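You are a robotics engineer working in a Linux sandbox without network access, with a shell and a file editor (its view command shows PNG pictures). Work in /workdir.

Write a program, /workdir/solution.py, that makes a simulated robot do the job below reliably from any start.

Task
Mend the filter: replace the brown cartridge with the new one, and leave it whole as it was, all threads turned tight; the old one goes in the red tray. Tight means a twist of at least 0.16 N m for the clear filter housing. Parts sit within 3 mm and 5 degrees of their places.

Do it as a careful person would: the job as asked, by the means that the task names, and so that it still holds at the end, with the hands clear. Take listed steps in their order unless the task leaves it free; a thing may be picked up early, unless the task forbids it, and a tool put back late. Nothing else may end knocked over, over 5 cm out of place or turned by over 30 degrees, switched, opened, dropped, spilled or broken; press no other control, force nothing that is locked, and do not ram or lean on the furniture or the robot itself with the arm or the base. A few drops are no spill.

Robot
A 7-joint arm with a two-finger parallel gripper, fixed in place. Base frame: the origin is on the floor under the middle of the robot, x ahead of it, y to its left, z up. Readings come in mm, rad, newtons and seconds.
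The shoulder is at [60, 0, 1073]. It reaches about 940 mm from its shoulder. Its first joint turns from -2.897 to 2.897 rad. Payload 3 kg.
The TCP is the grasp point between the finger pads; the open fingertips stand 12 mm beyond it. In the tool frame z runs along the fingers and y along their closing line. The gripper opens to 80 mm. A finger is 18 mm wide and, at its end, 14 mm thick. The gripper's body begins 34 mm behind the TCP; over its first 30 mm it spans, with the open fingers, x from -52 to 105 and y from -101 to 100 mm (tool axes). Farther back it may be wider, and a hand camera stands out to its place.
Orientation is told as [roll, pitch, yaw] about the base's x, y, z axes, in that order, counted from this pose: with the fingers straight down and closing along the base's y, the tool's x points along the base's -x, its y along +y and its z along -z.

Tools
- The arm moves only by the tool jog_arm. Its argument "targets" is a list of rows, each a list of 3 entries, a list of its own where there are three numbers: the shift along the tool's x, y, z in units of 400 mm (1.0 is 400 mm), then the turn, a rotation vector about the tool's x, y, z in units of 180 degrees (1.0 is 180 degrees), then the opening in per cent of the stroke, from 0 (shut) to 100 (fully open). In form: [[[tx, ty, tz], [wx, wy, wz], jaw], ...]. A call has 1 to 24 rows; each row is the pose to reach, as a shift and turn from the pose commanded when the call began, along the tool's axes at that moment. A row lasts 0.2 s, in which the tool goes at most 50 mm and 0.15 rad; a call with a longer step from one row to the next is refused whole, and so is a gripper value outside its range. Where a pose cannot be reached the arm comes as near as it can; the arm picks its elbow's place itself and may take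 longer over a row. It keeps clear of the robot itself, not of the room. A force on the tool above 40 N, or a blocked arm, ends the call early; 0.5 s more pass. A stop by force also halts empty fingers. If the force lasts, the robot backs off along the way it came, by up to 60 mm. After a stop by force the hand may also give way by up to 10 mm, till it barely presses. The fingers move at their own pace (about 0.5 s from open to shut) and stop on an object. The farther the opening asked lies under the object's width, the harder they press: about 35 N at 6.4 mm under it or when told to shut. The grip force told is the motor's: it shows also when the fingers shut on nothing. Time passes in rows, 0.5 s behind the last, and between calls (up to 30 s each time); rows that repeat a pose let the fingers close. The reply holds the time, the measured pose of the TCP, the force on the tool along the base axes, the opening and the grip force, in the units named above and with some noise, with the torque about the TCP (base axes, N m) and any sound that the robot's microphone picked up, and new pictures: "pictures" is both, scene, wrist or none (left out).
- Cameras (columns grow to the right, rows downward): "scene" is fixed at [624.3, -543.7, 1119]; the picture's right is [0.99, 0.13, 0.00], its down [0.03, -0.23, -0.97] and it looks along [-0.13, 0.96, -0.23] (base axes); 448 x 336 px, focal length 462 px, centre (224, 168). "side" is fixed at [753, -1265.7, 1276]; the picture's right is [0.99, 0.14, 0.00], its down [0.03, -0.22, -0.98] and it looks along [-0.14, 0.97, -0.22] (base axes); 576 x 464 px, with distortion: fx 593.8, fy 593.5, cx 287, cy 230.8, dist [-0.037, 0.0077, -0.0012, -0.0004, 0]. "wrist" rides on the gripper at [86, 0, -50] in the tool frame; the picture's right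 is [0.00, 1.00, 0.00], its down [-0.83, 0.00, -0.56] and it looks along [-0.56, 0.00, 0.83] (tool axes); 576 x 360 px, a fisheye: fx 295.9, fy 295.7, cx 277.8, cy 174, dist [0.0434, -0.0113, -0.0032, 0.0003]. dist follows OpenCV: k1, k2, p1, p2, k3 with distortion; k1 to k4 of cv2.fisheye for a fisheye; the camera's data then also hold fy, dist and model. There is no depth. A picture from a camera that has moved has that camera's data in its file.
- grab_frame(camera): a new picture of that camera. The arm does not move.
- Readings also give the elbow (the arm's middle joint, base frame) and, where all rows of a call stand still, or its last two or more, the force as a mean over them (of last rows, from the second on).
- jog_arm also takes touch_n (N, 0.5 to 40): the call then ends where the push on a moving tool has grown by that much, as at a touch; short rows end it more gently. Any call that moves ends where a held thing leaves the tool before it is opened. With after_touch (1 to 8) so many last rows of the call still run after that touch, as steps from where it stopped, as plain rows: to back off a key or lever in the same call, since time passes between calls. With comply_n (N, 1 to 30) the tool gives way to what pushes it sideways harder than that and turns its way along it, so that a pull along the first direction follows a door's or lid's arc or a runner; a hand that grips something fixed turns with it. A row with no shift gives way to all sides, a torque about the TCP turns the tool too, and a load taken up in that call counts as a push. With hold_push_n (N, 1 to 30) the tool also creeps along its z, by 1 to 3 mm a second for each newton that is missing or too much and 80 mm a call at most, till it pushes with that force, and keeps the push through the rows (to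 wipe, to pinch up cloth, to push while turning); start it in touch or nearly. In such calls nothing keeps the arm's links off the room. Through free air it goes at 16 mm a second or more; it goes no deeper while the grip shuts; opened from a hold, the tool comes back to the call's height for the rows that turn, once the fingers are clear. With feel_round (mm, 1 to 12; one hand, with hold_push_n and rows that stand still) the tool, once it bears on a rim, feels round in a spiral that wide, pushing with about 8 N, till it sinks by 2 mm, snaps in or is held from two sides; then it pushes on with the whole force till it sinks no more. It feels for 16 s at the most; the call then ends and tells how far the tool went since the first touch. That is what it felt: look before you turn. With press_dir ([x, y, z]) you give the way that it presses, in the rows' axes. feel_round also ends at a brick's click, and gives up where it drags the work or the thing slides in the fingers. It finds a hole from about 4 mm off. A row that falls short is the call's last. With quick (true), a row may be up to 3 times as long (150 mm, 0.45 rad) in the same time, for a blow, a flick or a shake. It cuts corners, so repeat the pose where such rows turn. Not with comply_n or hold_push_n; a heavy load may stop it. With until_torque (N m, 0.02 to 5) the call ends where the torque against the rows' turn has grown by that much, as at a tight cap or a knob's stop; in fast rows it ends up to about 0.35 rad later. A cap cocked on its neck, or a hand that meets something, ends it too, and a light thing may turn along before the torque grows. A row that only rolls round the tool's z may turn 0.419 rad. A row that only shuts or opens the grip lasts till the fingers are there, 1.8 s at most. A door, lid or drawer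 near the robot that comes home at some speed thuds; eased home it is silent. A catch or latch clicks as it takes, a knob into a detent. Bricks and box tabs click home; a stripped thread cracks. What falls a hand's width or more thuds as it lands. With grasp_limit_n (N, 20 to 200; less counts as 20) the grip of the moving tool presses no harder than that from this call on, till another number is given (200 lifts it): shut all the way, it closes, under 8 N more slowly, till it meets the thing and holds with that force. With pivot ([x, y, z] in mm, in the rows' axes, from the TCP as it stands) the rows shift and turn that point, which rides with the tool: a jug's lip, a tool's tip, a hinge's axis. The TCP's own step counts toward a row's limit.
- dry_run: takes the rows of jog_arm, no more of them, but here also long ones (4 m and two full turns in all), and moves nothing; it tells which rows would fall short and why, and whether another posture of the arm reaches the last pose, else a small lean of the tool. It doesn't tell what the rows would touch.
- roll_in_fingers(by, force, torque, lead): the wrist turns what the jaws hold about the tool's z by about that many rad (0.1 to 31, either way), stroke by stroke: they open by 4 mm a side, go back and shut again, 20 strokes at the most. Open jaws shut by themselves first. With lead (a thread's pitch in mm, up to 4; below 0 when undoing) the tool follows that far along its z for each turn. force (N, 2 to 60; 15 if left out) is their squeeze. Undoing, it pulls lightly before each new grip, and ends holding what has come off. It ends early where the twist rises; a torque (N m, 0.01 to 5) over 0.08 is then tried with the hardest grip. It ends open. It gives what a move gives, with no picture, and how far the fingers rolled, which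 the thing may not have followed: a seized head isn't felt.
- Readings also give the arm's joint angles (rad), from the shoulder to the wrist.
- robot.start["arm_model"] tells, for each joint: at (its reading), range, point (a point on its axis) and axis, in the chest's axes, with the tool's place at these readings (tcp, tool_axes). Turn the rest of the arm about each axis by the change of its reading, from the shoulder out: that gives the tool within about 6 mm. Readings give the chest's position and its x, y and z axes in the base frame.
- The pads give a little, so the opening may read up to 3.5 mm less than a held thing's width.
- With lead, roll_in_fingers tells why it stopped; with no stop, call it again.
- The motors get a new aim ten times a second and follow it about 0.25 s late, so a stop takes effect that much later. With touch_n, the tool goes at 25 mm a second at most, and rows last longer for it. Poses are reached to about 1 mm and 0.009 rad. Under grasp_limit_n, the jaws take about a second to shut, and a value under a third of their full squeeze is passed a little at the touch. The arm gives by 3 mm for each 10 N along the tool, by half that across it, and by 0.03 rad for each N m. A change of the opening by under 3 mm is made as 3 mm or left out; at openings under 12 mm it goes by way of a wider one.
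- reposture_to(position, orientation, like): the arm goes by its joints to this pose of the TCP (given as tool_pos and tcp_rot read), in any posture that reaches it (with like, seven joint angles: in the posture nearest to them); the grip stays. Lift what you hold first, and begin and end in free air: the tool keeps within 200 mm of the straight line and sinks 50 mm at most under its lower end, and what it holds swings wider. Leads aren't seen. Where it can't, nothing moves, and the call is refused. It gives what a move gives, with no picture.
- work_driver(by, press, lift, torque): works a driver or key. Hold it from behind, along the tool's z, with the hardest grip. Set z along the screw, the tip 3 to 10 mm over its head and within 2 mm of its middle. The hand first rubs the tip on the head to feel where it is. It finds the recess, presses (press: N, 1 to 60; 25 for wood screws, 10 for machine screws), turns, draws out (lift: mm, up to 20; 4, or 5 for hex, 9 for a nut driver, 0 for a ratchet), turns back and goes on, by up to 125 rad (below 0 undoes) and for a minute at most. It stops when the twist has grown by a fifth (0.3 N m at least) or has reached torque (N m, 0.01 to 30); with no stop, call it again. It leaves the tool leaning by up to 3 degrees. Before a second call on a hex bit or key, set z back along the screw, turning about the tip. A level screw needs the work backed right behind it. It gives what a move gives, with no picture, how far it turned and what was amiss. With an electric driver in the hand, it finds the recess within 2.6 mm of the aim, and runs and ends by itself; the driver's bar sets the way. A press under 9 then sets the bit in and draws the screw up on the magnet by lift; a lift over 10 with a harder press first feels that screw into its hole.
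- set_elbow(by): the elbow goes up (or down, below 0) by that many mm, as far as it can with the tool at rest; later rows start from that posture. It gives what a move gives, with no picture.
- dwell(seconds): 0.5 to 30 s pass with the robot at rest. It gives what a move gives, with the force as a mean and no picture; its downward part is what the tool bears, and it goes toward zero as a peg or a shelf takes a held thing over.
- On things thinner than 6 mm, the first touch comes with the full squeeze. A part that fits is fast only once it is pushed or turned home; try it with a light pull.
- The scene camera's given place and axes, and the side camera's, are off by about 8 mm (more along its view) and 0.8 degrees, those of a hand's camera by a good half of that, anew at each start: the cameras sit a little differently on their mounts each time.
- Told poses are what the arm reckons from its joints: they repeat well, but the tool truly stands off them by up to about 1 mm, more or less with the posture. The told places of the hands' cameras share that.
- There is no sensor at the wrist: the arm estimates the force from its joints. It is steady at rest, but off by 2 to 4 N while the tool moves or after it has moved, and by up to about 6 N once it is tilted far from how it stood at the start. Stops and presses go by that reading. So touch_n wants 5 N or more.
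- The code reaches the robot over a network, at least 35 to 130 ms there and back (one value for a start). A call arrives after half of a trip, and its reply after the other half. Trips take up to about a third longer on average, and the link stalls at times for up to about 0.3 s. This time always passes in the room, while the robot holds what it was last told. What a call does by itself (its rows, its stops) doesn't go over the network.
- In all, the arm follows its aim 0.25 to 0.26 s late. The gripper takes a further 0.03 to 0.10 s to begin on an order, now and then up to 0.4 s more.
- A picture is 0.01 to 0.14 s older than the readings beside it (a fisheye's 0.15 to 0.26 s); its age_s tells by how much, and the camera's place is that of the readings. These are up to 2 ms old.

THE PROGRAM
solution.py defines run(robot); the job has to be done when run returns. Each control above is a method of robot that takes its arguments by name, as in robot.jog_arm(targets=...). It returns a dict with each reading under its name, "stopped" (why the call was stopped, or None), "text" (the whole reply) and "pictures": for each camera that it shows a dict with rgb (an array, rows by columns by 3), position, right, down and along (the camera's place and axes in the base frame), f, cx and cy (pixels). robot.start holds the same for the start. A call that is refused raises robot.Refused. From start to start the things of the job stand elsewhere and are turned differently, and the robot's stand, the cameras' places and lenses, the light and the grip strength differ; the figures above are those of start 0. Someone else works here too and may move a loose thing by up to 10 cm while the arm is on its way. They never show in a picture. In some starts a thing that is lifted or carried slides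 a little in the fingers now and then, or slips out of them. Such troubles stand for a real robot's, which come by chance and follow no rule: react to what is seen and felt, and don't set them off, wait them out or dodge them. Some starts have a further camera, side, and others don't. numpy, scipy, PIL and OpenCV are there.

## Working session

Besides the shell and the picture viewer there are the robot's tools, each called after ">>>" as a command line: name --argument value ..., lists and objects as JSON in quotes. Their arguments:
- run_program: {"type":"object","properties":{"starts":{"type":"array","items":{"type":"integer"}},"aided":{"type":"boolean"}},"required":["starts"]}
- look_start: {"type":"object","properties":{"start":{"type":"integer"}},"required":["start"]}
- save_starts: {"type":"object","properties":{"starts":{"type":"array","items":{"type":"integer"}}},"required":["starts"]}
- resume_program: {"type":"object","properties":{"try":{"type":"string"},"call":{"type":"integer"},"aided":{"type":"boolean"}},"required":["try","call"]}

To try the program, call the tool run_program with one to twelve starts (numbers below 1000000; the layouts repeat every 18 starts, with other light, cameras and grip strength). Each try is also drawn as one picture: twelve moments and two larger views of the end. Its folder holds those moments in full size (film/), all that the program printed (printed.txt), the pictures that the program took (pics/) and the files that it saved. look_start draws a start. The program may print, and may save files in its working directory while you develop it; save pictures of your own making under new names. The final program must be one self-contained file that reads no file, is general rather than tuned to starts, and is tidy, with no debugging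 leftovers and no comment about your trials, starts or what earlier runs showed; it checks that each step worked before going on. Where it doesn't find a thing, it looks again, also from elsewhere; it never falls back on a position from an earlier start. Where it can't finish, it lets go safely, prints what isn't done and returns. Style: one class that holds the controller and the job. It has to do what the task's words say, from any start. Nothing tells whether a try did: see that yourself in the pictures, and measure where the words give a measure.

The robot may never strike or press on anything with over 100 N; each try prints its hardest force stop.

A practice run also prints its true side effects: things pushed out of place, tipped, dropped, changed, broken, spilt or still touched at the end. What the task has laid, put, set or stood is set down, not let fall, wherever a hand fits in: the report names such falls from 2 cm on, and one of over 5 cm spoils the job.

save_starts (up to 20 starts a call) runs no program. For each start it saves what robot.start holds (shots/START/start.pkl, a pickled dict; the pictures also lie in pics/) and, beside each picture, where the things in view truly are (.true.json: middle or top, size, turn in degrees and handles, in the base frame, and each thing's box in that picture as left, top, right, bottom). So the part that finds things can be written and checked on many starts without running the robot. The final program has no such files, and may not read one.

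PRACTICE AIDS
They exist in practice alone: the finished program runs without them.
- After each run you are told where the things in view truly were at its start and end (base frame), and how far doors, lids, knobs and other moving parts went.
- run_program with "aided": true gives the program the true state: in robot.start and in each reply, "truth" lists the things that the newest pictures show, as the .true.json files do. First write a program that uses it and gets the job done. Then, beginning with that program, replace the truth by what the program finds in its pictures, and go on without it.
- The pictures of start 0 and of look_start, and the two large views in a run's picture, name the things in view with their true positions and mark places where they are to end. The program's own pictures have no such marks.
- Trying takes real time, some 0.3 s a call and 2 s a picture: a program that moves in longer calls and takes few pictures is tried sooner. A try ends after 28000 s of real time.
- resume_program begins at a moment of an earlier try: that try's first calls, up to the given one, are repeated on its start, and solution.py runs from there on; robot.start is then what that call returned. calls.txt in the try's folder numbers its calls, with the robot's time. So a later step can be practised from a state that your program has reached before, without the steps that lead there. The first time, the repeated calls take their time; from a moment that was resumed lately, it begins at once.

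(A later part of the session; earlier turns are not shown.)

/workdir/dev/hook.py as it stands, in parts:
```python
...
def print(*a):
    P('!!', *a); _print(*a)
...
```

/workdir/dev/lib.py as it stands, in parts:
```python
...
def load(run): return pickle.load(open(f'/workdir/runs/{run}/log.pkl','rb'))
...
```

```bash
cd /workdir && echo ==2; sed -n '/fit_part housing/,$p' runs/020_start2/trace.txt | head -40 | cut -c1-200; echo ==9; sed -n '/tell_ends/,$p' runs/020_start9/trace.txt | head -50 | cut -c1-200
```

```text
==2
> fit_part housing cpu 12
> approach housing 1.01 0.0 cpu 12
  #112 t196.7 n10  [373.2, 501.1, 911.0] [0.0, -0.004, 1.012] F [-0.4, 0.9, -0.9] Tz 0.12 w 79.8 q7 0.03  
  #113 t197.5 n1  [373.4, 501.1, 911.1] [0.0, -0.004, 1.012] F [-0.3, 0.8, -0.8] Tz 0.11 w 79.8 q7 0.03  
  #114 pic 19
   note True p19 housing [372.81 500.72 799.66] [0. 0. 1.] 0.70 true [372.0, 501.0, 799.0] tilt 0 yaw -6.0
  #115 t198.7 n2  [372.4, 501.2, 896.1] [0.0, -0.004, 1.012] F [-0.7, -0.3, 0.2] Tz -0.07 w 79.8 q7 0.04  
  #116 t201.2 n9 {'touch_n': 9} [372.7, 500.5, 855.4] [0.0, -0.004, 1.012] F [-0.2, -1.3, -0.2] Tz 0.16 w 79.8 q7 0.05  
  #117 t202.0 n1  [372.7, 500.5, 855.5] [0.0, -0.004, 1.012] F [-0.3, -1.3, -0.2] Tz 0.15 w 79.8 q7 0.05  
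  #118 pic 20
   note True p20 housing [372.82 500.32 799.62] [0. 0. 1.] 0.78 true [372.0, 501.0, 799.0] tilt 0 yaw -6.0
  #119 t203.2 n2 {'touch_n': 9} [372.8, 500.3, 856.6] [0.002, 0.003, 1.012] F [-0.2, -0.9, -0.4] Tz 0.0 w 79.8 q7 0.04  
  #120 t204.7 n3  [372.6, 500.4, 856.5] [0.002, 0.003, 1.012] F [-0.2, -0.8, -0.4] Tz 0.0 w 57.8 q7 0.04  
> carry foot cpu 13
  #121 t206.3 n22  [421.4, 493.2, 884.1] [-0.004, 0.0, 0.955] F [1.2, -0.5, -0.2] Tz 0.06 w 0.0 q7 0.01 stopped in row 5: the held thing left the tool; the commande 
!! Setback: the housing slipped out of the fingers.
> review cpu 13
  #122 t207.8 n3  [419.7, 494.5, 884.5] [-0.002, -0.002, 0.956] F [0.4, -0.2, 0.3] Tz 0.09 w 23.9 q7 0.01  thud, thud
  #123 t209.0 n3  [418.8, 494.4, 953.4] [-0.002, -0.002, 0.956] F [-0.5, 0.2, -0.9] Tz -0.2 w 23.9 q7 0.00  
  #124 t212.4 n13  [569.3, 342.5, 1133.0] [0.004, 0.072, 1.283] F [-0.6, -0.7, -0.2] Tz 0.05 w 80.2 q7 -0.67  
  #125 t213.3 n1  [569.2, 342.6, 1132.9] [0.004, 0.072, 1.283] F [-0.7, -0.7, -0.2] Tz 0.05 w 80.2 q7 -0.67  
  #126 pic 21
  #127 t216.0 n9  [480.2, 417.0, 1132.8] [-0.004, 0.07, 0.787] F [-0.3, 0.3, -0.5] Tz 0.03 w 80.2 q7 0.00  
  #128 t216.9 n1  [480.2, 417.0, 1132.8] [-0.004, 0.07, 0.787] F [-0.3, 0.3, -0.6] Tz 0.03 w 80.2 q7 0.00  
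  #129 pic 22
  #130 t219.6 n9  [406.8, 504.7, 1133.4] [0.002, 0.07, 0.281] F [-0.5, 0.4, -0.3] Tz -0.02 w 80.2 q7 0.68  
  #131 t220.5 n1  [406.8, 504.6, 1133.3] [0.002, 0.07, 0.281] F [-0.6, 0.2, -0.2] Tz -0.03 w 80.2 q7 0.68  
  #132 pic 23
   note True p23 foot [577.65 471.35 764.8 ] [0. 0. 1.] 0.91 true [589.0, 465.0, 771.0] tilt 0 yaw -45.0
   note True p23 tray [722.24 332.46 768.03] [0.7  0.71 0.  ] 0.98 true [721.0, 332.0, 753.0] tilt 0 yaw -45.0
   note True p23 new cartridge [578.09 471.29 823.27] [0. 0. 1.] 0.70 true [577.0, 470.0, 823.0] tilt 0 yaw -113.0
   note True p23 brown cartridge [722.76 332.37 793.54] [0. 0. 1.] 0.73 true [721.0, 332.0, 793.0] tilt 0 yaw -46.0
> locate housing cpu 14
   note False p23 housing [792.95  31.68 761.88] [ 0.85  0.53 -0.09] 0.41 true [296.0, 331.0, 29.0] tilt 90 yaw -68.0
  #133 t231.6 n13  [440.0, 497.1, 1076.0] [0.0, 0.073, 1.286] F [-1.1, 0.3, -0.4] Tz -0.03 w 80.2 q7 -0.33  
  #134 t232.5 n1  [439.9, 497.2, 1076.0] [0.0, 0.073, 1.285] F [-1.2, 0.3, -0.3] Tz -0.03 w 80.2 q7 -0.33  
  #135 pic 24
  #136 t235.2 n9  [361.3, 565.2, 1076.9] [-0.001, 0.068, 0.785] F [-0.4, -0.6, 0.4] Tz 0.04 w 80.2 q7 0.31  
  #137 t236.1 n1  [361.4, 565.1, 1076.8] [0.002, 0.068, 0.787] F [-0.5, -0.4, 0.4] Tz 0.05 w 80.2 q7 0.31  
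  #138 pic 25
==9
> tell_ends new cartridge cpu 11
  #25 t54.9 n14  [419.2, 577.0, 918.5] [0.003, -0.478, 0.797] F [-1.9, -1.2, 0.0] Tz -0.03 w 79.5 q7 0.21  
  #26 t55.6 n1  [419.3, 577.0, 918.5] [0.003, -0.476, 0.799] F [-1.9, -1.1, -0.1] Tz -0.02 w 79.5 q7 0.21  
  #27 pic 6
   note True p6 new cartridge [511.47 670.02 750.34] [ 0.7   0.71 -0.01] 0.78 true [514.0, 671.0, 750.0] tilt 90 yaw -45.0
   ends new cartridge [511.47 670.02 750.34] [ 0.7   0.71 -0.01] 0.78 true [514.0, 671.0, 750.0] tilt 90 yaw -45.0
> stand_up new cartridge cpu 12
> approach new cartridge 3.94 -0.3 cpu 13
  #28 t61.8 n22  [484.3, 642.3, 933.2] [0.002, 0.141, -2.974] F [-1.4, -0.6, 0.2] Tz 0.01 w 63.4 q7 -2.13  
  #29 t64.4 n10  [500.6, 658.6, 808.3] [0.0, 0.298, -2.349] F [-1.0, -0.9, -0.3] Tz -0.03 w 63.4 q7 -2.65  
  #30 t65.2 n1  [500.8, 658.5, 808.7] [0.0, 0.298, -2.349] F [-1.2, -1.4, -1.1] Tz -0.05 w 63.4 q7 -2.65  
  #31 pic 7
   note True p7 new cartridge [512.98 671.11 752.38] [0.7  0.71 0.  ] 0.96 true [514.0, 671.0, 750.0] tilt 90 yaw -45.0
  #32 t66.3 n2  [502.8, 660.8, 795.1] [0.0, 0.298, -2.349] F [-1.6, -0.7, -0.4] Tz 0.0 w 63.4 q7 -2.66  
  #33 t68.7 n9 {'touch_n': 9} [502.5, 661.0, 756.0] [0.0, 0.298, -2.349] F [-0.9, 0.7, 0.1] Tz 0.02 w 63.4 q7 -2.65  
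  #34 t69.6 n1  [502.7, 660.9, 756.2] [0.0, 0.298, -2.349] F [-0.9, 0.7, 0.3] Tz 0.02 w 63.4 q7 -2.65  
  #35 pic 8
   note True p8 new cartridge [513.08 670.75 753.13] [ 0.7   0.71 -0.  ] 0.96 true [514.0, 671.0, 750.0] tilt 90 yaw -45.0
  #36 t70.9 n2 {'touch_n': 9} [502.9, 660.0, 756.0] [0.0, 0.298, -2.349] F [-0.7, -0.1, 0.3] Tz 0.0 w 63.4 q7 -2.65  
  #37 t72.2 n3  [502.9, 659.9, 755.8] [0.003, 0.306, -2.349] F [-0.7, 0.4, -0.5] Tz -0.02 w 38.0 q7 -2.64  
> carry cpu 13
  #38 t77.3 n22  [426.3, 641.3, 780.2] [0.0, 0.305, 1.361] F [1.5, -2.1, -0.5] Tz -0.04 w 38.0 q7 -0.29  
  #39 t80.3 n12  [392.6, 632.6, 779.2] [0.0, 0.309, 0.194] F [0.1, -2.1, -1.5] Tz -0.16 w 38.0 q7 0.66  
  #40 t81.1 n1  [392.6, 632.6, 779.1] [0.0, 0.309, 0.196] F [0.1, -2.1, -1.4] Tz -0.16 w 38.0 q7 0.66  
  #41 pic 9
   held p9 new cartridge [-35.67  -0.3   -8.69] [ 0.95 -0.    0.31] -> [-35.74   0.62 -10.87] [ 0.95 -0.    0.3 ] 0.87 [378.63 630.34 778.86] true [377.0, 630.0, 773.0] tilt 90 yaw 101.0
  #42 t82.2 n2  [392.1, 632.5, 775.6] [0.0, 0.3, 0.185] F [-0.9, -0.9, -0.5] Tz -0.01 w 38.0 q7 0.66  
  #43 t83.6 n4 {'touch_n': 7} [392.0, 632.7, 767.0] [0.0, 0.3, 0.185] F [0.4, -0.7, -1.8] Tz 0.02 w 38.0 q7 0.66  
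  #44 t85.2 n13 {'touch_n': 6} [392.2, 632.8, 763.8] [0.0, 0.304, 0.185] F [-0.3, -1.7, 2.4] Tz -0.02 w 38.0 q7 0.66 stopped in row 5: the force on the tool changed by as much a 
   lowered 4.7
  #45 t86.6 n3  [392.2, 632.8, 763.8] [0.0, 0.304, 0.185] F [0.3, -1.5, 1.3] Tz -0.03 w 64.0 q7 0.66  
  #46 t88.0 n4  [391.9, 632.7, 819.6] [0.0, 0.304, 0.187] F [-0.1, -0.8, 0.0] Tz -0.01 w 64.0 q7 0.68  
  #47 t88.8 n1  [392.0, 632.6, 819.2] [0.0, 0.304, 0.185] F [-0.1, -0.7, -0.3] Tz -0.01 w 64.0 q7 0.68  
  #48 pic 10
   note True p10 new cartridge [376.92 624.57 761.23] [-0.98 -0.18  0.02] 0.95 true [378.0, 624.0, 758.0] tilt 90 yaw 101.0
> stand_up new cartridge cpu 14
> approach new cartridge 3.33 -0.8 cpu 14
  #49 t93.0 n22  [376.0, 626.2, 933.0] [0.004, 0.461, 1.192] F [0.8, -1.5, 0.3] Tz 0.1 w 64.0 q7 -0.09  
!! Setback: the arm fell short of a pose.
> review cpu 14
  #50 t94.3 n3  [376.1, 626.2, 933.1] [0.004, 0.461, 1.19] F [0.6, -1.5, 0.1] Tz 0.1 w 79.9 q7 -0.09  
  #51 t95.5 n2  [375.0, 624.2, 952.7] [-0.005, 0.461, 1.187] F [-0.2, -1.1, -0.1] Tz 0.24 w 79.9 q7 -0.09  
  #52 t97.0 n16  [383.2, 612.1, 953.0] [0.0, 0.44, 1.197] F [0.5, -1.5, -0.2] Tz 0.09 w 79.9 q7 -0.12  
!! Setback: the arm fell short of a pose.
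> review cpu 14
  #53 t98.1 n3  [383.2, 612.1, 953.0] [0.0, 0.438, 1.197] F [0.5, -1.5, -0.2] Tz 0.09 w 79.9 q7 -0.12  
  #54 t99.1 n2  [383.2, 612.1, 953.0] [0.0, 0.44, 1.197] F [0.5, -1.5, -0.2] Tz 0.08 w 79.9 q7 -0.12  
  #55 t100.1 n15  [384.4, 611.1, 954.1] [0.0, 0.438, 1.197] F [0.0, -0.4, 0.2] Tz 0.09 w 79.9 q7 -0.12  
!! Setback: the arm fell short of a pose.
> review cpu 15
```

```bash
cd /workdir && echo ==3; grep -v "^  #" runs/020_start3/trace.txt | sed -n '/take_housing_off/,$p' | cut -c1-220; grep -B5 -A3 '^!! Setback' runs/020_start3/trace.txt | cut -c1-220
```

```text
==3
> take_housing_off cpu 10
> approach housing -0.33 0.0 cpu 10
   note True p7 housing [611.22 434.75 830.13] [0. 0. 1.] 0.90 true [612.0, 435.0, 830.0] tilt 0 yaw -45.0
   note True p8 housing [610.94 434.84 830.41] [0. 0. 1.] 0.94 true [612.0, 435.0, 830.0] tilt 0 yaw -45.0
> carry cpu 11
   held p9 housing [  0.72   0.29 126.26] [ 0.  0. -1.] -> [ -0.76   1.23 125.01] [ 0.01 -0.01 -1.  ] 0.82 [380.91 644.57 819.28] true [381.0, 645.0, 818.0] tilt 0 yaw 4.0
   lowered 1.2
   note True p10 housing [381.24 646.82 799.97] [0. 0. 1.] 0.79 true [382.0, 647.0, 799.0] tilt 0 yaw 4.0
> bin_old cpu 11
> approach brown cartridge 0.67 0.0 cpu 11
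   note True p11 brown cartridge [608.65 432.71 824.07] [0. 0. 1.] 0.94 true [611.0, 435.0, 823.0] tilt 0 yaw -45.0
   note True p12 brown cartridge [609.54 433.7  823.77] [0. 0. 1.] 0.99 true [611.0, 435.0, 823.0] tilt 0 yaw -45.0
> carry tray cpu 11
   held p13 brown cartridge [ 0.18  0.1  82.33] [-0. -0. -1.] -> [-1.    0.17 80.13] [ 0.02 -0.   -1.  ] 0.88 [756.14 295.61 839.87] true [758.0, 297.0, 837.0] tilt 0 yaw -46.0
   note True p13 tray [754.84 295.5  768.57] [0.71 0.71 0.  ] 1.00 true [756.0, 297.0, 753.0] tilt 0 yaw -45.0
   lowered 2.2
   note True p14 brown cartridge [756.18 296.76 793.87] [0. 0. 1.] 0.93 true [756.0, 296.0, 793.0] tilt 0 yaw -45.0
> fit_part new cartridge cpu 11
> approach new cartridge 0.86 0.0 cpu 11
   note True p15 new cartridge [504.05 514.78 789.97] [0. 0. 1.] 0.93 true [504.0, 514.0, 789.0] tilt 0 yaw 59.0
   note True p16 new cartridge [504.76 515.35 789.96] [0. 0. 1.] 0.94 true [504.0, 514.0, 789.0] tilt 0 yaw 59.0
> carry foot cpu 11
   held p17 new cartridge [-0.28 -0.28 82.94] [-0.  0. -1.] -> [ 3.57 -0.88 85.88] [-0.    0.01 -1.  ] 0.82 [609.29 431.55 859.21] true [610.0, 432.0, 857.0] tilt 1 yaw 63.0
   note True p17 foot [611.03 435.03 765.59] [0. 0. 1.] 0.97 true [623.0, 429.0, 771.0] tilt 0 yaw -45.0
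   lowered 1.8
   note True p18 new cartridge [610.93 435.56 824.  ] [0. 0. 1.] 0.83 true [611.0, 435.0, 823.0] tilt 0 yaw 64.0
> fit_part housing cpu 12
> approach housing 1.11 0.0 cpu 12
   note True p19 housing [381.43 646.92 800.01] [0. 0. 1.] 0.91 true [382.0, 647.0, 799.0] tilt 0 yaw 4.0
   note True p20 housing [380.86 646.73 800.13] [0. 0. 1.] 0.93 true [382.0, 647.0, 799.0] tilt 0 yaw 4.0
> carry foot cpu 12
!! Setback: stopped in row 7: the held thing left the tool; the commanded pose is now the measured one.
> free_hand cpu 12
> carry cpu 12
!! Setback: the housing slipped out of the fingers.
> review cpu 12
   note True p23 foot [611.03 434.   765.59] [0. 0. 1.] 0.98 true [623.0, 429.0, 771.0] tilt 0 yaw -45.0
   note True p23 tray [755.76 295.44 768.51] [0.7  0.71 0.  ] 0.98 true [756.0, 297.0, 753.0] tilt 0 yaw -45.0
   note True p23 new cartridge [610.78 434.65 824.07] [0. 0. 1.] 0.72 true [611.0, 435.0, 823.0] tilt 0 yaw 64.0
   note True p23 brown cartridge [757.16 295.15 793.96] [0. 0. 1.] 0.81 true [756.0, 296.0, 793.0] tilt 0 yaw -45.0
> locate housing cpu 13
   note True p23 housing [493.91 563.56 769.87] [-0.79  0.6  -0.07] 0.84 true [497.0, 564.0, 767.0] tilt 90 yaw 56.0
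> tell_ends housing cpu 20
   note True p24 housing [497.05 562.48 770.47] [-0.82  0.57 -0.03] 0.88 true [497.0, 564.0, 767.0] tilt 90 yaw 56.0
   ends housing [497.05 562.48 770.47] [ 0.82 -0.57  0.03] 0.00 true [497.0, 564.0, 767.0] tilt 90 yaw 56.0
> fit_part housing cpu 22
> stand_up housing cpu 22
> approach housing -0.61 0.0 cpu 22
   note True p25 housing [497.95 562.87 766.39] [ 0.82 -0.57 -0.  ] 0.95 true [497.0, 564.0, 767.0] tilt 90 yaw 56.0
   note True p26 housing [495.98 562.91 766.5 ] [ 0.81 -0.58 -0.06] 0.84 true [497.0, 564.0, 767.0] tilt 90 yaw 56.0
> carry cpu 23
   held p27 housing [17.25  0.74  2.74] [-1.   -0.01  0.05] -> [ 5.98  1.24 11.42] [-0.97 -0.01  0.24] 0.77 [475.43 566.29 764.25] true [486.0, 568.0, 786.0] tilt 87 yaw -82.0
   lowered -4.2
   note True p28 housing [491.49 568.75 767.81] [-0.98 -0.22 -0.02] 0.78 true [495.0, 570.0, 767.0] tilt 90 yaw -77.0
> fit_part housing cpu 23
> stand_up housing cpu 23
> approach housing 3.36 -0.8 cpu 23
   note True p29 housing [493.07 569.41 768.95] [-0.98 -0.21 -0.02] 0.88 true [495.0, 570.0, 767.0] tilt 90 yaw -77.0
   note True p30 housing [493.48 570.47 766.7 ] [-0.98 -0.2  -0.  ] 0.84 true [495.0, 570.0, 767.0] tilt 90 yaw -77.0
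> carry cpu 23
   held p31 housing [86.2   1.92 91.39] [-0.7  -0.02 -0.71] -> [ 73.28   3.25 100.11] [-0.61 -0.02 -0.79] 0.74 [507.35 599.37 828.2 ] true [512.0, 594.0, 825.0] tilt 1 yaw 158.0
   lowered 5.2
   note True p32 housing [521.25 580.17 807.63] [0. 0. 1.] 0.80 true [523.0, 581.0, 807.0] tilt 0 yaw 158.0
> fit_part housing cpu 24
> approach housing 0.9 0.0 cpu 24
   note True p33 housing [522.99 580.47 807.78] [0. 0. 1.] 0.85 true [523.0, 581.0, 807.0] tilt 0 yaw 158.0
   note True p34 housing [523.03 580.65 807.74] [0. 0. 1.] 0.93 true [523.0, 581.0, 807.0] tilt 0 yaw 158.0
> carry foot cpu 24
   held p35 housing [  0.32   0.35 125.96] [-0. -0. -1.] -> [ -3.58   2.84 124.69] [ 0.03 -0.02 -1.  ] 0.93 [610.82 435.5  964.46] true [611.0, 434.0, 963.0] tilt 0 yaw 158.0
   note True p35 foot [610.73 434.1  765.41] [0. 0. 1.] 0.87 true [623.0, 429.0, 771.0] tilt 0 yaw -45.0
   lowered 5.0
   note True p36 housing [609.49 430.45 839.05] [0. 0. 1.] 0.83 true [611.0, 435.0, 829.0] tilt 0 yaw 155.0
> screw_housing_on cpu 24
> approach housing 3.67 0.0 cpu 24
   note True p37 housing [613.36 435.61 838.81] [0. 0. 1.] 0.72 true [611.0, 435.0, 829.0] tilt 0 yaw 155.0
   note True p38 housing [613.16 435.81 838.59] [0. 0. 1.] 0.81 true [611.0, 435.0, 829.0] tilt 0 yaw 155.0
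> take_housing_off cpu 26
> approach housing -0.33 0.0 cpu 26
   note True p39 housing [611.51 433.74 829.88] [0. 0. 1.] 0.90 true [612.0, 434.0, 829.0] tilt 0 yaw -6.0
   note True p40 housing [611.33 433.6  830.  ] [0. 0. 1.] 0.95 true [612.0, 434.0, 829.0] tilt 0 yaw -6.0
> approach housing -0.33 0.0 cpu 26
   note True p41 housing [611.11 433.42 837.62] [0. 0. 1.] 0.91 true [611.0, 434.0, 839.0] tilt 0 yaw 52.0
   note True p42 housing [611.37 433.54 837.41] [0. 0. 1.] 0.93 true [611.0, 434.0, 839.0] tilt 0 yaw 52.0
> carry cpu 26
!! Setback: the housing slipped out of the fingers.
> review cpu 26
   note True p45 foot [612.28 432.11 765.23] [0. 0. 1.] 0.77 true [601.0, 440.0, 771.0] tilt 0 yaw 127.0
   note True p45 tray [756.27 294.73 768.53] [0.71 0.71 0.  ] 0.98 true [757.0, 297.0, 753.0] tilt 0 yaw -45.0
   note False p45 new cartridge [601.64 433.2  824.07] [0. 0. 1.] 0.12 true [612.0, 433.0, 823.0] tilt 0 yaw -130.0
   note True p45 brown cartridge [757.33 294.57 794.01] [0. 0. 1.] 0.79 true [756.0, 296.0, 793.0] tilt 0 yaw -45.0
> locate housing cpu 27
   note True p45 housing [612.06 431.97 838.81] [0. 0. 1.] 0.87 true [612.0, 433.0, 839.0] tilt 0 yaw -169.0
> locate new cartridge cpu 33
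   note False p45 new cartridge [615.4  438.61 823.84] [0. 0. 1.] 0.51 true [612.0, 433.0, 823.0] tilt 0 yaw -130.0
> locate new cartridge cpu 37
   note False p48 new cartridge [612.32 433.59 824.13] [0. 0. 1.] 0.51 true [612.0, 433.0, 823.0] tilt 0 yaw -130.0
> locate new cartridge cpu 41
   note False p51 new cartridge [611.66 432.19 823.96] [0. 0. 1.] 0.52 true [612.0, 433.0, 823.0] tilt 0 yaw -130.0
!! Not done: fit the new cartridge; screw the housing on tight.
   note True p20 housing [380.86 646.73 800.13] [0. 0. 1.] 0.93 true [382.0, 647.0, 799.0] tilt 0 yaw 4.0
  #118 t191.9 n2 {'touch_n': 9} [380.8, 647.4, 856.6] [0.0, 0.002, 1.112] F [0.5, -0.2, 0.0] Tz -0.04 w 79.9 q7 0.08  
  #119 t193.2 n3  [380.4, 646.6, 856.5] [0.003, -0.005, 1.112] F [0.3, 0.3, 0.3] Tz 0.02 w 57.2 q7 0.08  
> carry foot cpu 12
  #120 t195.0 n22  [497.0, 538.6, 880.0] [0.007, -0.007, 1.012] F [-0.2, -0.2, -0.2] Tz 0.03 w 48.6 q7 -0.08 stopped in row 7: the held thing left the tool; the commande 
!! Setback: stopped in row 7: the held thing left the tool; the commanded pose is now the measured one.
> free_hand cpu 12
> carry cpu 12
  #121 t197.3 n7  [485.4, 593.3, 882.1] [0.0, -0.002, 0.946] F [0.5, -1.1, 0.8] Tz 0.06 w 0.0 q7 0.04  
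!! Setback: the housing slipped out of the fingers.
> review cpu 12
  #122 t198.6 n3  [485.5, 593.2, 882.3] [0.0, -0.002, 0.946] F [0.6, -1.0, 0.7] Tz 0.05 w 24.0 q7 0.04  
  #123 t199.9 n3  [485.3, 592.9, 954.1] [0.0, -0.002, 0.946] F [-0.9, -0.6, -0.2] Tz -0.07 w 24.0 q7 0.04  
--
  #618 t813.5 n3  [612.1, 433.8, 893.9] [-0.002, 0.0, -0.333] F [0.6, -1.7, 0.7] Tz 0.02 w 57.5 q7 0.86  
  #619 t817.0 n15  [612.6, 434.1, 895.6] [0.003, 0.0, -2.62] F [0.7, -1.1, -1.0] Tz 0.0 w 57.5 q7 -2.82  
  #620 t819.6 n10 {'touch_n': 7} [612.2, 434.3, 903.7] [0.0, 0.0, -2.618] F [2.3, -0.1, -2.9] Tz 0.03 w 57.5 q7 -2.83  
> carry cpu 26
  #621 t821.2 n18  [611.5, 433.2, 1018.4] [-0.002, -0.002, -2.618] F [1.0, -0.7, -2.5] Tz -0.06 w 0.0 q7 -2.86 stopped in row 4: the held thing left the tool; the commande 
!! Setback: the housing slipped out of the fingers.
> review cpu 26
  #622 t822.6 n3  [611.6, 433.2, 1018.6] [-0.002, 0.0, -2.618] F [0.5, -0.7, -2.0] Tz -0.02 w 24.0 q7 -2.86  
  #623 t827.7 n22  [602.9, 312.4, 1133.9] [0.002, 0.064, 1.412] F [0.9, -1.0, -0.3] Tz -0.08 w 79.9 q7 -0.84  
```

```bash
cd /workdir && sed -n '/p34 housing/,$p' runs/020_start3/trace.txt | head -64 | cut -c1-200; echo ==13;  grep -B3 -A22 '^!! Setback' runs/020_start13/trace.txt | cut -c1-200
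```

```text
   note True p34 housing [523.03 580.65 807.74] [0. 0. 1.] 0.93 true [523.0, 581.0, 807.0] tilt 0 yaw 158.0
  #187 t310.0 n2 {'touch_n': 9} [523.3, 580.0, 864.6] [0.001, 0.003, 0.901] F [1.0, -0.5, -0.4] Tz -0.08 w 79.9 q7 -0.07  
  #188 t311.4 n3  [522.8, 580.6, 864.2] [-0.004, -0.004, 0.899] F [1.3, -0.7, -0.9] Tz -0.08 w 57.5 q7 -0.06  
> carry foot cpu 24
  #189 t316.4 n22  [595.3, 460.1, 1023.7] [0.004, -0.002, 0.915] F [0.8, -0.2, -0.5] Tz -0.06 w 57.5 q7 -0.25  
  #190 t317.8 n4  [611.2, 433.4, 1020.0] [0.004, -0.002, 0.915] F [0.8, -0.2, -0.6] Tz -0.08 w 57.5 q7 -0.31  
  #191 t318.5 n1  [611.3, 433.5, 1019.7] [0.004, -0.002, 0.915] F [0.6, 0.0, -0.6] Tz -0.07 w 57.5 q7 -0.31  
  #192 pic 35
   held p35 housing [  0.32   0.35 125.96] [-0. -0. -1.] -> [ -3.58   2.84 124.69] [ 0.03 -0.02 -1.  ] 0.93 [610.82 435.5  964.46] true [611.0, 434.0, 963.0] tilt 0 yaw 158.0
   note True p35 foot [610.73 434.1  765.41] [0. 0. 1.] 0.87 true [623.0, 429.0, 771.0] tilt 0 yaw -45.0
  #193 t319.7 n2  [613.2, 432.5, 1018.6] [-0.002, 0.029, 0.915] F [0.7, 0.1, -0.7] Tz -0.14 w 57.5 q7 -0.31  
  #194 t324.6 n22 {'touch_n': 7} [613.4, 432.3, 932.4] [-0.002, 0.03, 0.916] F [1.0, -0.1, -0.3] Tz 0.01 w 57.5 q7 -0.31  
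  #195 t327.0 n9 {'touch_n': 7} [613.3, 432.7, 901.4] [-0.002, 0.03, 0.916] F [0.3, 0.4, -0.1] Tz -0.23 w 57.5 q7 -0.31  
  #196 t328.8 n13 {'touch_n': 6} [613.5, 433.0, 898.9] [-0.002, 0.03, 0.916] F [0.4, -1.1, 0.3] Tz -0.16 w 57.5 q7 -0.31 stopped in row 6: the force on the tool changed by as much a 
   lowered 5.0
  #197 t330.1 n3  [613.5, 433.0, 898.9] [-0.002, 0.03, 0.916] F [0.6, -0.9, 0.0] Tz -0.18 w 79.7 q7 -0.31  
  #198 t331.5 n4  [613.2, 432.5, 953.5] [0.003, 0.035, 0.916] F [1.7, -1.5, -0.4] Tz -0.06 w 79.7 q7 -0.31  
  #199 t332.3 n1  [613.2, 432.5, 953.4] [0.003, 0.035, 0.916] F [1.8, -1.6, -0.6] Tz -0.06 w 79.7 q7 -0.31  
  #200 pic 36
   note True p36 housing [609.49 430.45 839.05] [0. 0. 1.] 0.83 true [611.0, 435.0, 829.0] tilt 0 yaw 155.0
> screw_housing_on cpu 24
> approach housing 3.67 0.0 cpu 24
  #201 t337.4 n22  [610.9, 434.5, 950.5] [0.005, 0.003, -2.988] F [0.4, -0.7, 0.5] Tz -0.16 w 79.7 q7 -2.53  
  #202 t338.8 n4  [611.5, 433.8, 950.5] [-0.002, 0.003, -2.614] F [1.3, -0.5, -0.8] Tz -0.09 w 79.7 q7 -2.88  
  #203 t339.5 n1  [611.5, 433.9, 950.4] [-0.002, 0.003, -2.616] F [1.5, -0.7, -0.8] Tz -0.09 w 79.7 q7 -2.88  
  #204 pic 37
   note True p37 housing [613.36 435.61 838.81] [0. 0. 1.] 0.72 true [611.0, 435.0, 829.0] tilt 0 yaw 155.0
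  #205 t340.6 n2  [613.5, 435.8, 935.4] [-0.002, 0.0, -2.614] F [0.4, -0.1, 0.9] Tz -0.02 w 79.7 q7 -2.88  
  #206 t343.2 n10 {'touch_n': 9} [612.8, 435.3, 894.8] [-0.002, 0.0, -2.616] F [0.7, -0.3, 1.5] Tz -0.02 w 79.7 q7 -2.88  
  #207 t343.9 n1  [612.9, 435.4, 895.1] [-0.002, 0.0, -2.616] F [0.7, -0.2, 1.6] Tz -0.01 w 79.7 q7 -2.88  
  #208 pic 38
   note True p38 housing [613.16 435.81 838.59] [0. 0. 1.] 0.81 true [611.0, 435.0, 829.0] tilt 0 yaw 155.0
  #209 t345.1 n2 {'touch_n': 9} [612.8, 435.4, 895.1] [-0.002, 0.0, -2.616] F [0.6, -0.3, 1.6] Tz -0.02 w 79.7 q7 -2.88  
  #210 t346.0 n2  [611.1, 434.5, 895.3] [-0.002, 0.0, -2.614] F [0.5, 0.1, 0.3] Tz 0.07 w 79.7 q7 -2.88  
  #211 t347.4 n3  [611.3, 434.5, 895.6] [0.007, 0.0, -2.615] F [0.5, 0.1, -0.5] Tz 0.03 w 56.7 q7 -2.88  
  #212 t352.4 n22 {'until_torque': 0.4} [611.2, 434.9, 895.6] [0.005, -0.002, -0.337] F [1.4, 0.7, 2.6] Tz -0.04 w 56.7 q7 0.82  
  #213 t354.1 n3  [611.2, 434.8, 895.6] [0.005, -0.003, -0.34] F [1.2, -1.1, -1.7] Tz -0.1 w 79.7 q7 0.82  
  #214 t356.9 n11  [611.5, 434.9, 893.5] [0.005, 0.0, -2.599] F [1.1, -0.8, -0.1] Tz 0.0 w 79.7 q7 -2.88  
  #215 t357.9 n2  [610.6, 434.2, 893.3] [0.003, -0.002, -2.625] F [0.9, -1.1, 0.3] Tz 0.03 w 79.7 q7 -2.85  
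  #216 t359.2 n3  [610.7, 434.1, 893.6] [0.007, -0.002, -2.625] F [0.8, -1.1, 0.0] Tz -0.04 w 56.7 q7 -2.85  
  #217 t365.1 n22 {'until_torque': 0.4} [611.2, 435.1, 893.5] [0.011, 0.0, -0.344] F [2.3, 0.9, 3.1] Tz 0.05 w 57.0 q7 0.83  
  #218 t366.5 n3  [611.6, 434.7, 893.3] [0.002, 0.0, -0.346] F [1.1, -0.5, 5.0] Tz 0.0 w 79.9 q7 0.84  
  #219 t369.3 n11  [610.4, 434.5, 890.9] [0.0, -0.002, -2.606] F [-0.5, -0.8, -0.6] Tz -0.11 w 79.9 q7 -2.88  
  #220 t370.2 n2  [611.1, 434.7, 891.3] [0.002, -0.002, -2.613] F [0.1, -0.2, -0.8] Tz -0.07 w 79.9 q7 -2.87  
  #221 t371.6 n3  [611.2, 434.7, 891.4] [0.0, -0.002, -2.613] F [0.3, -0.5, -0.6] Tz -0.06 w 57.2 q7 -2.87  
  #222 t377.8 n22 {'until_torque': 0.4} [612.1, 434.7, 891.2] [0.0, 0.0, -0.34] F [1.2, 1.7, 3.0] Tz -0.02 w 57.2 q7 0.83  
  #223 t379.5 n3  [612.2, 434.6, 891.2] [0.0, 0.0, -0.344] F [1.5, 0.9, -1.3] Tz 0.01 w 79.9 q7 0.83  
  #224 t382.3 n11  [611.1, 435.2, 889.4] [0.009, -0.004, -2.606] F [-0.4, -1.1, -0.5] Tz -0.07 w 79.9 q7 -2.86  
  #225 t383.3 n2  [611.2, 434.9, 889.3] [-0.002, -0.002, -2.611] F [0.3, -0.5, -0.6] Tz -0.11 w 79.9 q7 -2.86  
  #226 t384.8 n3  [611.3, 434.8, 889.4] [-0.002, -0.002, -2.611] F [0.1, -0.5, -0.5] Tz -0.12 w 57.8 q7 -2.86  
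  #227 t391.3 n22 {'until_torque': 0.4} [611.6, 434.5, 889.4] [-0.003, 0.0, -0.339] F [2.8, -1.6, 4.4] Tz -0.09 w 57.8 q7 0.84  
  #228 t393.1 n3  [611.6, 434.5, 889.4] [-0.003, 0.0, -0.34] F [1.6, -0.4, -0.7] Tz -0.05 w 79.7 q7 0.84  
  #229 t396.1 n11  [611.5, 434.8, 887.0] [-0.001, -0.007, -2.606] F [0.5, -0.8, -1.2] Tz -0.06 w 79.7 q7 -2.86  
  #230 t397.0 n2  [611.1, 434.5, 887.2] [0.0, 0.0, -2.618] F [0.5, -0.3, -0.8] Tz 0.03 w 79.7 q7 -2.84  
  #231 t398.4 n3  [611.1, 434.6, 887.3] [0.0, 0.0, -2.618] F [0.3, -0.1, -1.0] Tz 0.05 w 57.5 q7 -2.84  
  #232 t401.3 n12 {'until_torque': 0.4} [611.3, 434.4, 887.3] [-0.003, -0.002, 1.627] F [0.8, 1.0, 1.6] Tz -0.03 w 57.5 q7 -0.97  
  #233 t402.3 n2  [611.4, 434.7, 887.3] [-0.002, 0.002, 1.604] F [1.1, -0.7, 1.5] Tz -0.01 w 57.5 q7 -0.95  
  #234 t403.2 n2  [611.0, 435.1, 887.3] [-0.003, 0.0, 1.571] F [2.0, -1.1, 1.2] Tz -0.03 w 57.5 q7 -0.92  
  #235 t404.2 n2  [611.3, 434.5, 887.3] [-0.006, 0.0, 1.547] F [2.4, -0.3, 1.1] Tz -0.01 w 57.5 q7 -0.89  
  #236 t405.2 n2  [611.1, 434.5, 887.3] [-0.003, 0.0, 1.517] F [0.7, 0.6, 0.9] Tz 0.12 w 57.5 q7 -0.87  
  #237 t406.1 n2  [611.1, 434.4, 887.3] [-0.003, 0.0, 1.485] F [1.8, -0.3, 1.9] Tz -0.01 w 57.5 q7 -0.84  
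  #238 t407.1 n2  [611.4, 434.3, 887.3] [-0.003, 0.0, 1.452] F [1.6, -0.5, 2.7] Tz -0.05 w 57.5 q7 -0.81  
  #239 t408.1 n2  [611.5, 434.3, 887.3] [-0.004, 0.0, 1.426] F [1.1, 0.4, 1.9] Tz 0.02 w 57.5 q7 -0.78  
  #240 t409.0 n2  [611.4, 434.3, 887.3] [-0.004, 0.0, 1.393] F [0.7, -0.5, 2.6] Tz 0.07 w 57.5 q7 -0.75  
==13
  #37 t72.6 n3  [335.1, 535.7, 755.6] [-0.002, 0.794, -2.487] F [0.4, 0.8, 0.7] Tz 0.05 w 38.3 q7 -0.38  
> carry cpu 14
  #38 t73.9 n22  [334.6, 535.7, 787.7] [-0.002, 0.797, -2.487] F [1.0, -1.8, 1.1] Tz 0.32 w 0.0 q7 -0.44 stopped in row 4: the held thing left the tool; the commande 
!! Setback: the new cartridge slipped out of the fingers.
> review cpu 14
  #39 t75.3 n3  [334.8, 535.7, 787.7] [-0.002, 0.797, -2.487] F [0.9, -1.8, 0.9] Tz 0.3 w 24.0 q7 -0.44  
  #40 t76.9 n5  [334.5, 535.3, 952.4] [-0.002, 0.796, -2.487] F [1.4, -0.6, -0.4] Tz 0.25 w 24.0 q7 -1.09  
  #41 t82.0 n22  [631.2, 347.0, 997.5] [-0.002, 0.091, 1.356] F [-1.6, -1.2, -2.3] Tz 0.04 w 79.9 q7 -0.88  
  #42 t83.8 n6  [640.6, 341.6, 1132.8] [0.002, 0.07, 1.279] F [-1.2, 0.6, 0.4] Tz -0.07 w 79.9 q7 -0.81  
  #43 t84.6 n1  [640.5, 341.6, 1132.8] [0.0, 0.07, 1.281] F [-1.2, 0.7, 0.4] Tz -0.07 w 79.9 q7 -0.81  
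  #44 pic 9
  #45 t87.2 n9  [551.4, 414.5, 1132.3] [-0.004, 0.068, 0.787] F [-0.6, -0.9, -1.4] Tz -0.04 w 79.9 q7 -0.16  
  #46 t88.0 n1  [551.7, 414.3, 1132.2] [-0.004, 0.068, 0.787] F [-0.5, -0.9, -1.4] Tz -0.04 w 79.9 q7 -0.16  
  #47 pic 10
  #48 t90.6 n9  [478.5, 502.5, 1132.9] [0.0, 0.071, 0.283] F [0.4, -2.4, 0.1] Tz -0.03 w 79.9 q7 0.49  
  #49 t91.4 n1  [478.4, 502.4, 1132.8] [0.0, 0.071, 0.283] F [0.2, -2.3, 0.1] Tz -0.03 w 79.9 q7 0.49  
  #50 pic 11
   note True p11 foot [648.92 469.16 764.36] [0. 0. 1.] 0.98 true [659.0, 464.0, 771.0] tilt 0 yaw -45.0
   note True p11 tray [793.86 330.27 767.26] [0.7  0.71 0.  ] 0.96 true [792.0, 332.0, 753.0] tilt 0 yaw -45.0
   note True p11 housing [648.9  469.31 828.83] [0. 0. 1.] 0.83 true [647.0, 470.0, 830.0] tilt 0 yaw -45.0
> locate new cartridge cpu 15
   note True p11 new cartridge [366.79 557.82 751.7 ] [0.79 0.62 0.  ] 0.83 true [365.0, 559.0, 750.0] tilt 90 yaw 128.0
> tell_ends new cartridge cpu 19
  #51 t101.3 n16  [261.9, 476.1, 890.5] [0.0, -0.482, 0.663] F [0.6, 1.0, -0.4] Tz 0.1 w 79.9 q7 1.45  
  #52 t102.1 n1  [262.1, 476.2, 890.7] [0.0, -0.482, 0.663] F [0.6, 1.0, -0.4] Tz 0.1 w 79.9 q7 1.45  
  #53 pic 12
```

```bash
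cd /workdir && python3 - <<'E'
import pickle
s=pickle.load(open('shots/9/start.pkl','rb'))
print(s['arm_model']); print(s['joint angles'], s['tool_pos'])
E
cat runs/020_start9/calls.txt | sed -n 45,52p; cat dev/base.py | head -40
```

```text
{'at': [1.30271, -0.35186, 0.14015, 2.36667, 0.05358, 1.12452, 1.41075], 'range': [[-2.86234, 2.86234], [-1.72788, 1.72788], [-2.86234, 2.86234], [0.10472, 3.03687], [-2.86234, 2.86234], [-0.57596, 3.12414], [-3.64774, 2.07694]], 'point': [[60.0, 0.0, 0.0], [60.0, 0.0, 0.0], [31.2, -105.0, 296.6], [40.4, -28.0, 324.8], [96.7, 349.7, 233.2], [96.7, 349.7, 233.2], [110.6, 436.6, 126.2]], 'axis': [[0.0, 0.0, 1.0], [-0.9643, 0.2649, 0.0], [-0.0913, -0.3324, 0.9387], [-0.9896, 0.1358, -0.0481], [0.1432, 0.8905, -0.4319], [-0.9873, 0.1589, 0.0001], [-0.0002, -0.0003, -1.0]], 'slides': [False, False, False, False, False, False, False], 'tcp': [110.6, 436.6, 26.2], 'tool_axes': [[-1.0, -0.0004, 0.0002], [-0.0004, 1.0, -0.0003], [-0.0002, -0.0003, -1.0]]}
[1.302, -0.353, 0.14, 2.367, 0.054, 1.124, 1.41] [110.6, 436.6, 1099.1]
45 86.6 s jog_arm
46 88.0 s jog_arm
47 88.8 s jog_arm
48 89.0 s grab_frame
49 93.0 s jog_arm
50 94.3 s jog_arm
51 95.5 s jog_arm
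52 97.0 s jog_arm
import numpy as np, cv2, pickle, time
from scipy.spatial.transform import Rotation as Rot
DOWN=np.diag([-1.,1.,-1.])
def rz(a): return Rot.from_rotvec([0,0,a]).as_matrix()
def ry(a): return Rot.from_rotvec([0,a,0]).as_matrix()
class B:
    def __init__(s,robot):
        s.robot=robot; s.r=robot.start; s.jaw=100 if s.r['grip_width']>78 else 0; s.log=[]; s.sync()
    def sync(s): s.cp=s.p; s.cR=s.R
    @property
    def p(s): return np.array(s.r['tool_pos'],float)
    @property
    def R(s): return Rot.from_euler('xyz',s.r['tcp_rot']).as_matrix()@DOWN
    def show(s,tag=''):
        r=s.r
        print(tag,'t',r['clock'],'p',r['tool_pos'],'rot',r['tcp_rot'],'F',r['contact_force'],'T',r['ft_torque'],'w',r['grip_width'],r['grasp_force'],'q7',r['joint angles'][6],'stop',r['stopped'])
    def extra(s):
        for l in s.r['text'].split('\n'):
            if not l.startswith(('clock','tool_pos','tcp_rot','contact_force','ft_torque','grip_width','grasp_force','joint angles','elbow','chest','truth')): print('   |',l[:400])
    def rows(s,rows,**kw):
        t=[[list(map(float,np.array(d)/400)),list(map(float,np.array(w)/np.pi)),float(j)] for d,w,j in rows]
        s.r=s.robot.jog_arm(targets=t,**kw)
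        if s.r['stopped'] or set(kw)&{'hold_push_n','comply_n'}: s.sync()
        else:
            d,w,_=rows[-1]; s.cp=s.cp+s.cR@np.array(d,float); s.cR=s.cR@Rot.from_rotvec(w).as_matrix()
        return s.r
    def rel(s,d=(0,0,0),w=(0,0,0),jaw=None,step=40,ast=0.12,hold=0,**kw):
        if jaw is not None: s.jaw=jaw
        d=np.array(d,float); w=np.array(w,float)
        n=max(1,int(np.ceil(max(np.linalg.norm(d)/step,np.linalg.norm(w)/ast))))
        return s.rows([(d*k/n,w*k/n,s.jaw) for k in range(1,n+1)]+[(d,w,s.jaw)]*hold,**kw)
    def go(s,p,R=None,jaw=None,step=40,**kw):
        if R is None: R=s.cR
        while True:
            d=s.cR.T@(np.array(p)-s.cp); w=Rot.from_matrix(s.cR.T@R).as_rotvec()
            n=max(np.linalg.norm(d)/step,np.linalg.norm(w)/0.12)
            if n<=23: return s.rel(d,w,jaw,step,**kw)
            s.rel(d*22/n,w*22/n,jaw,step)
            if s.r['stopped']: return s.r
    def pic(s,cam='wrist'):
```

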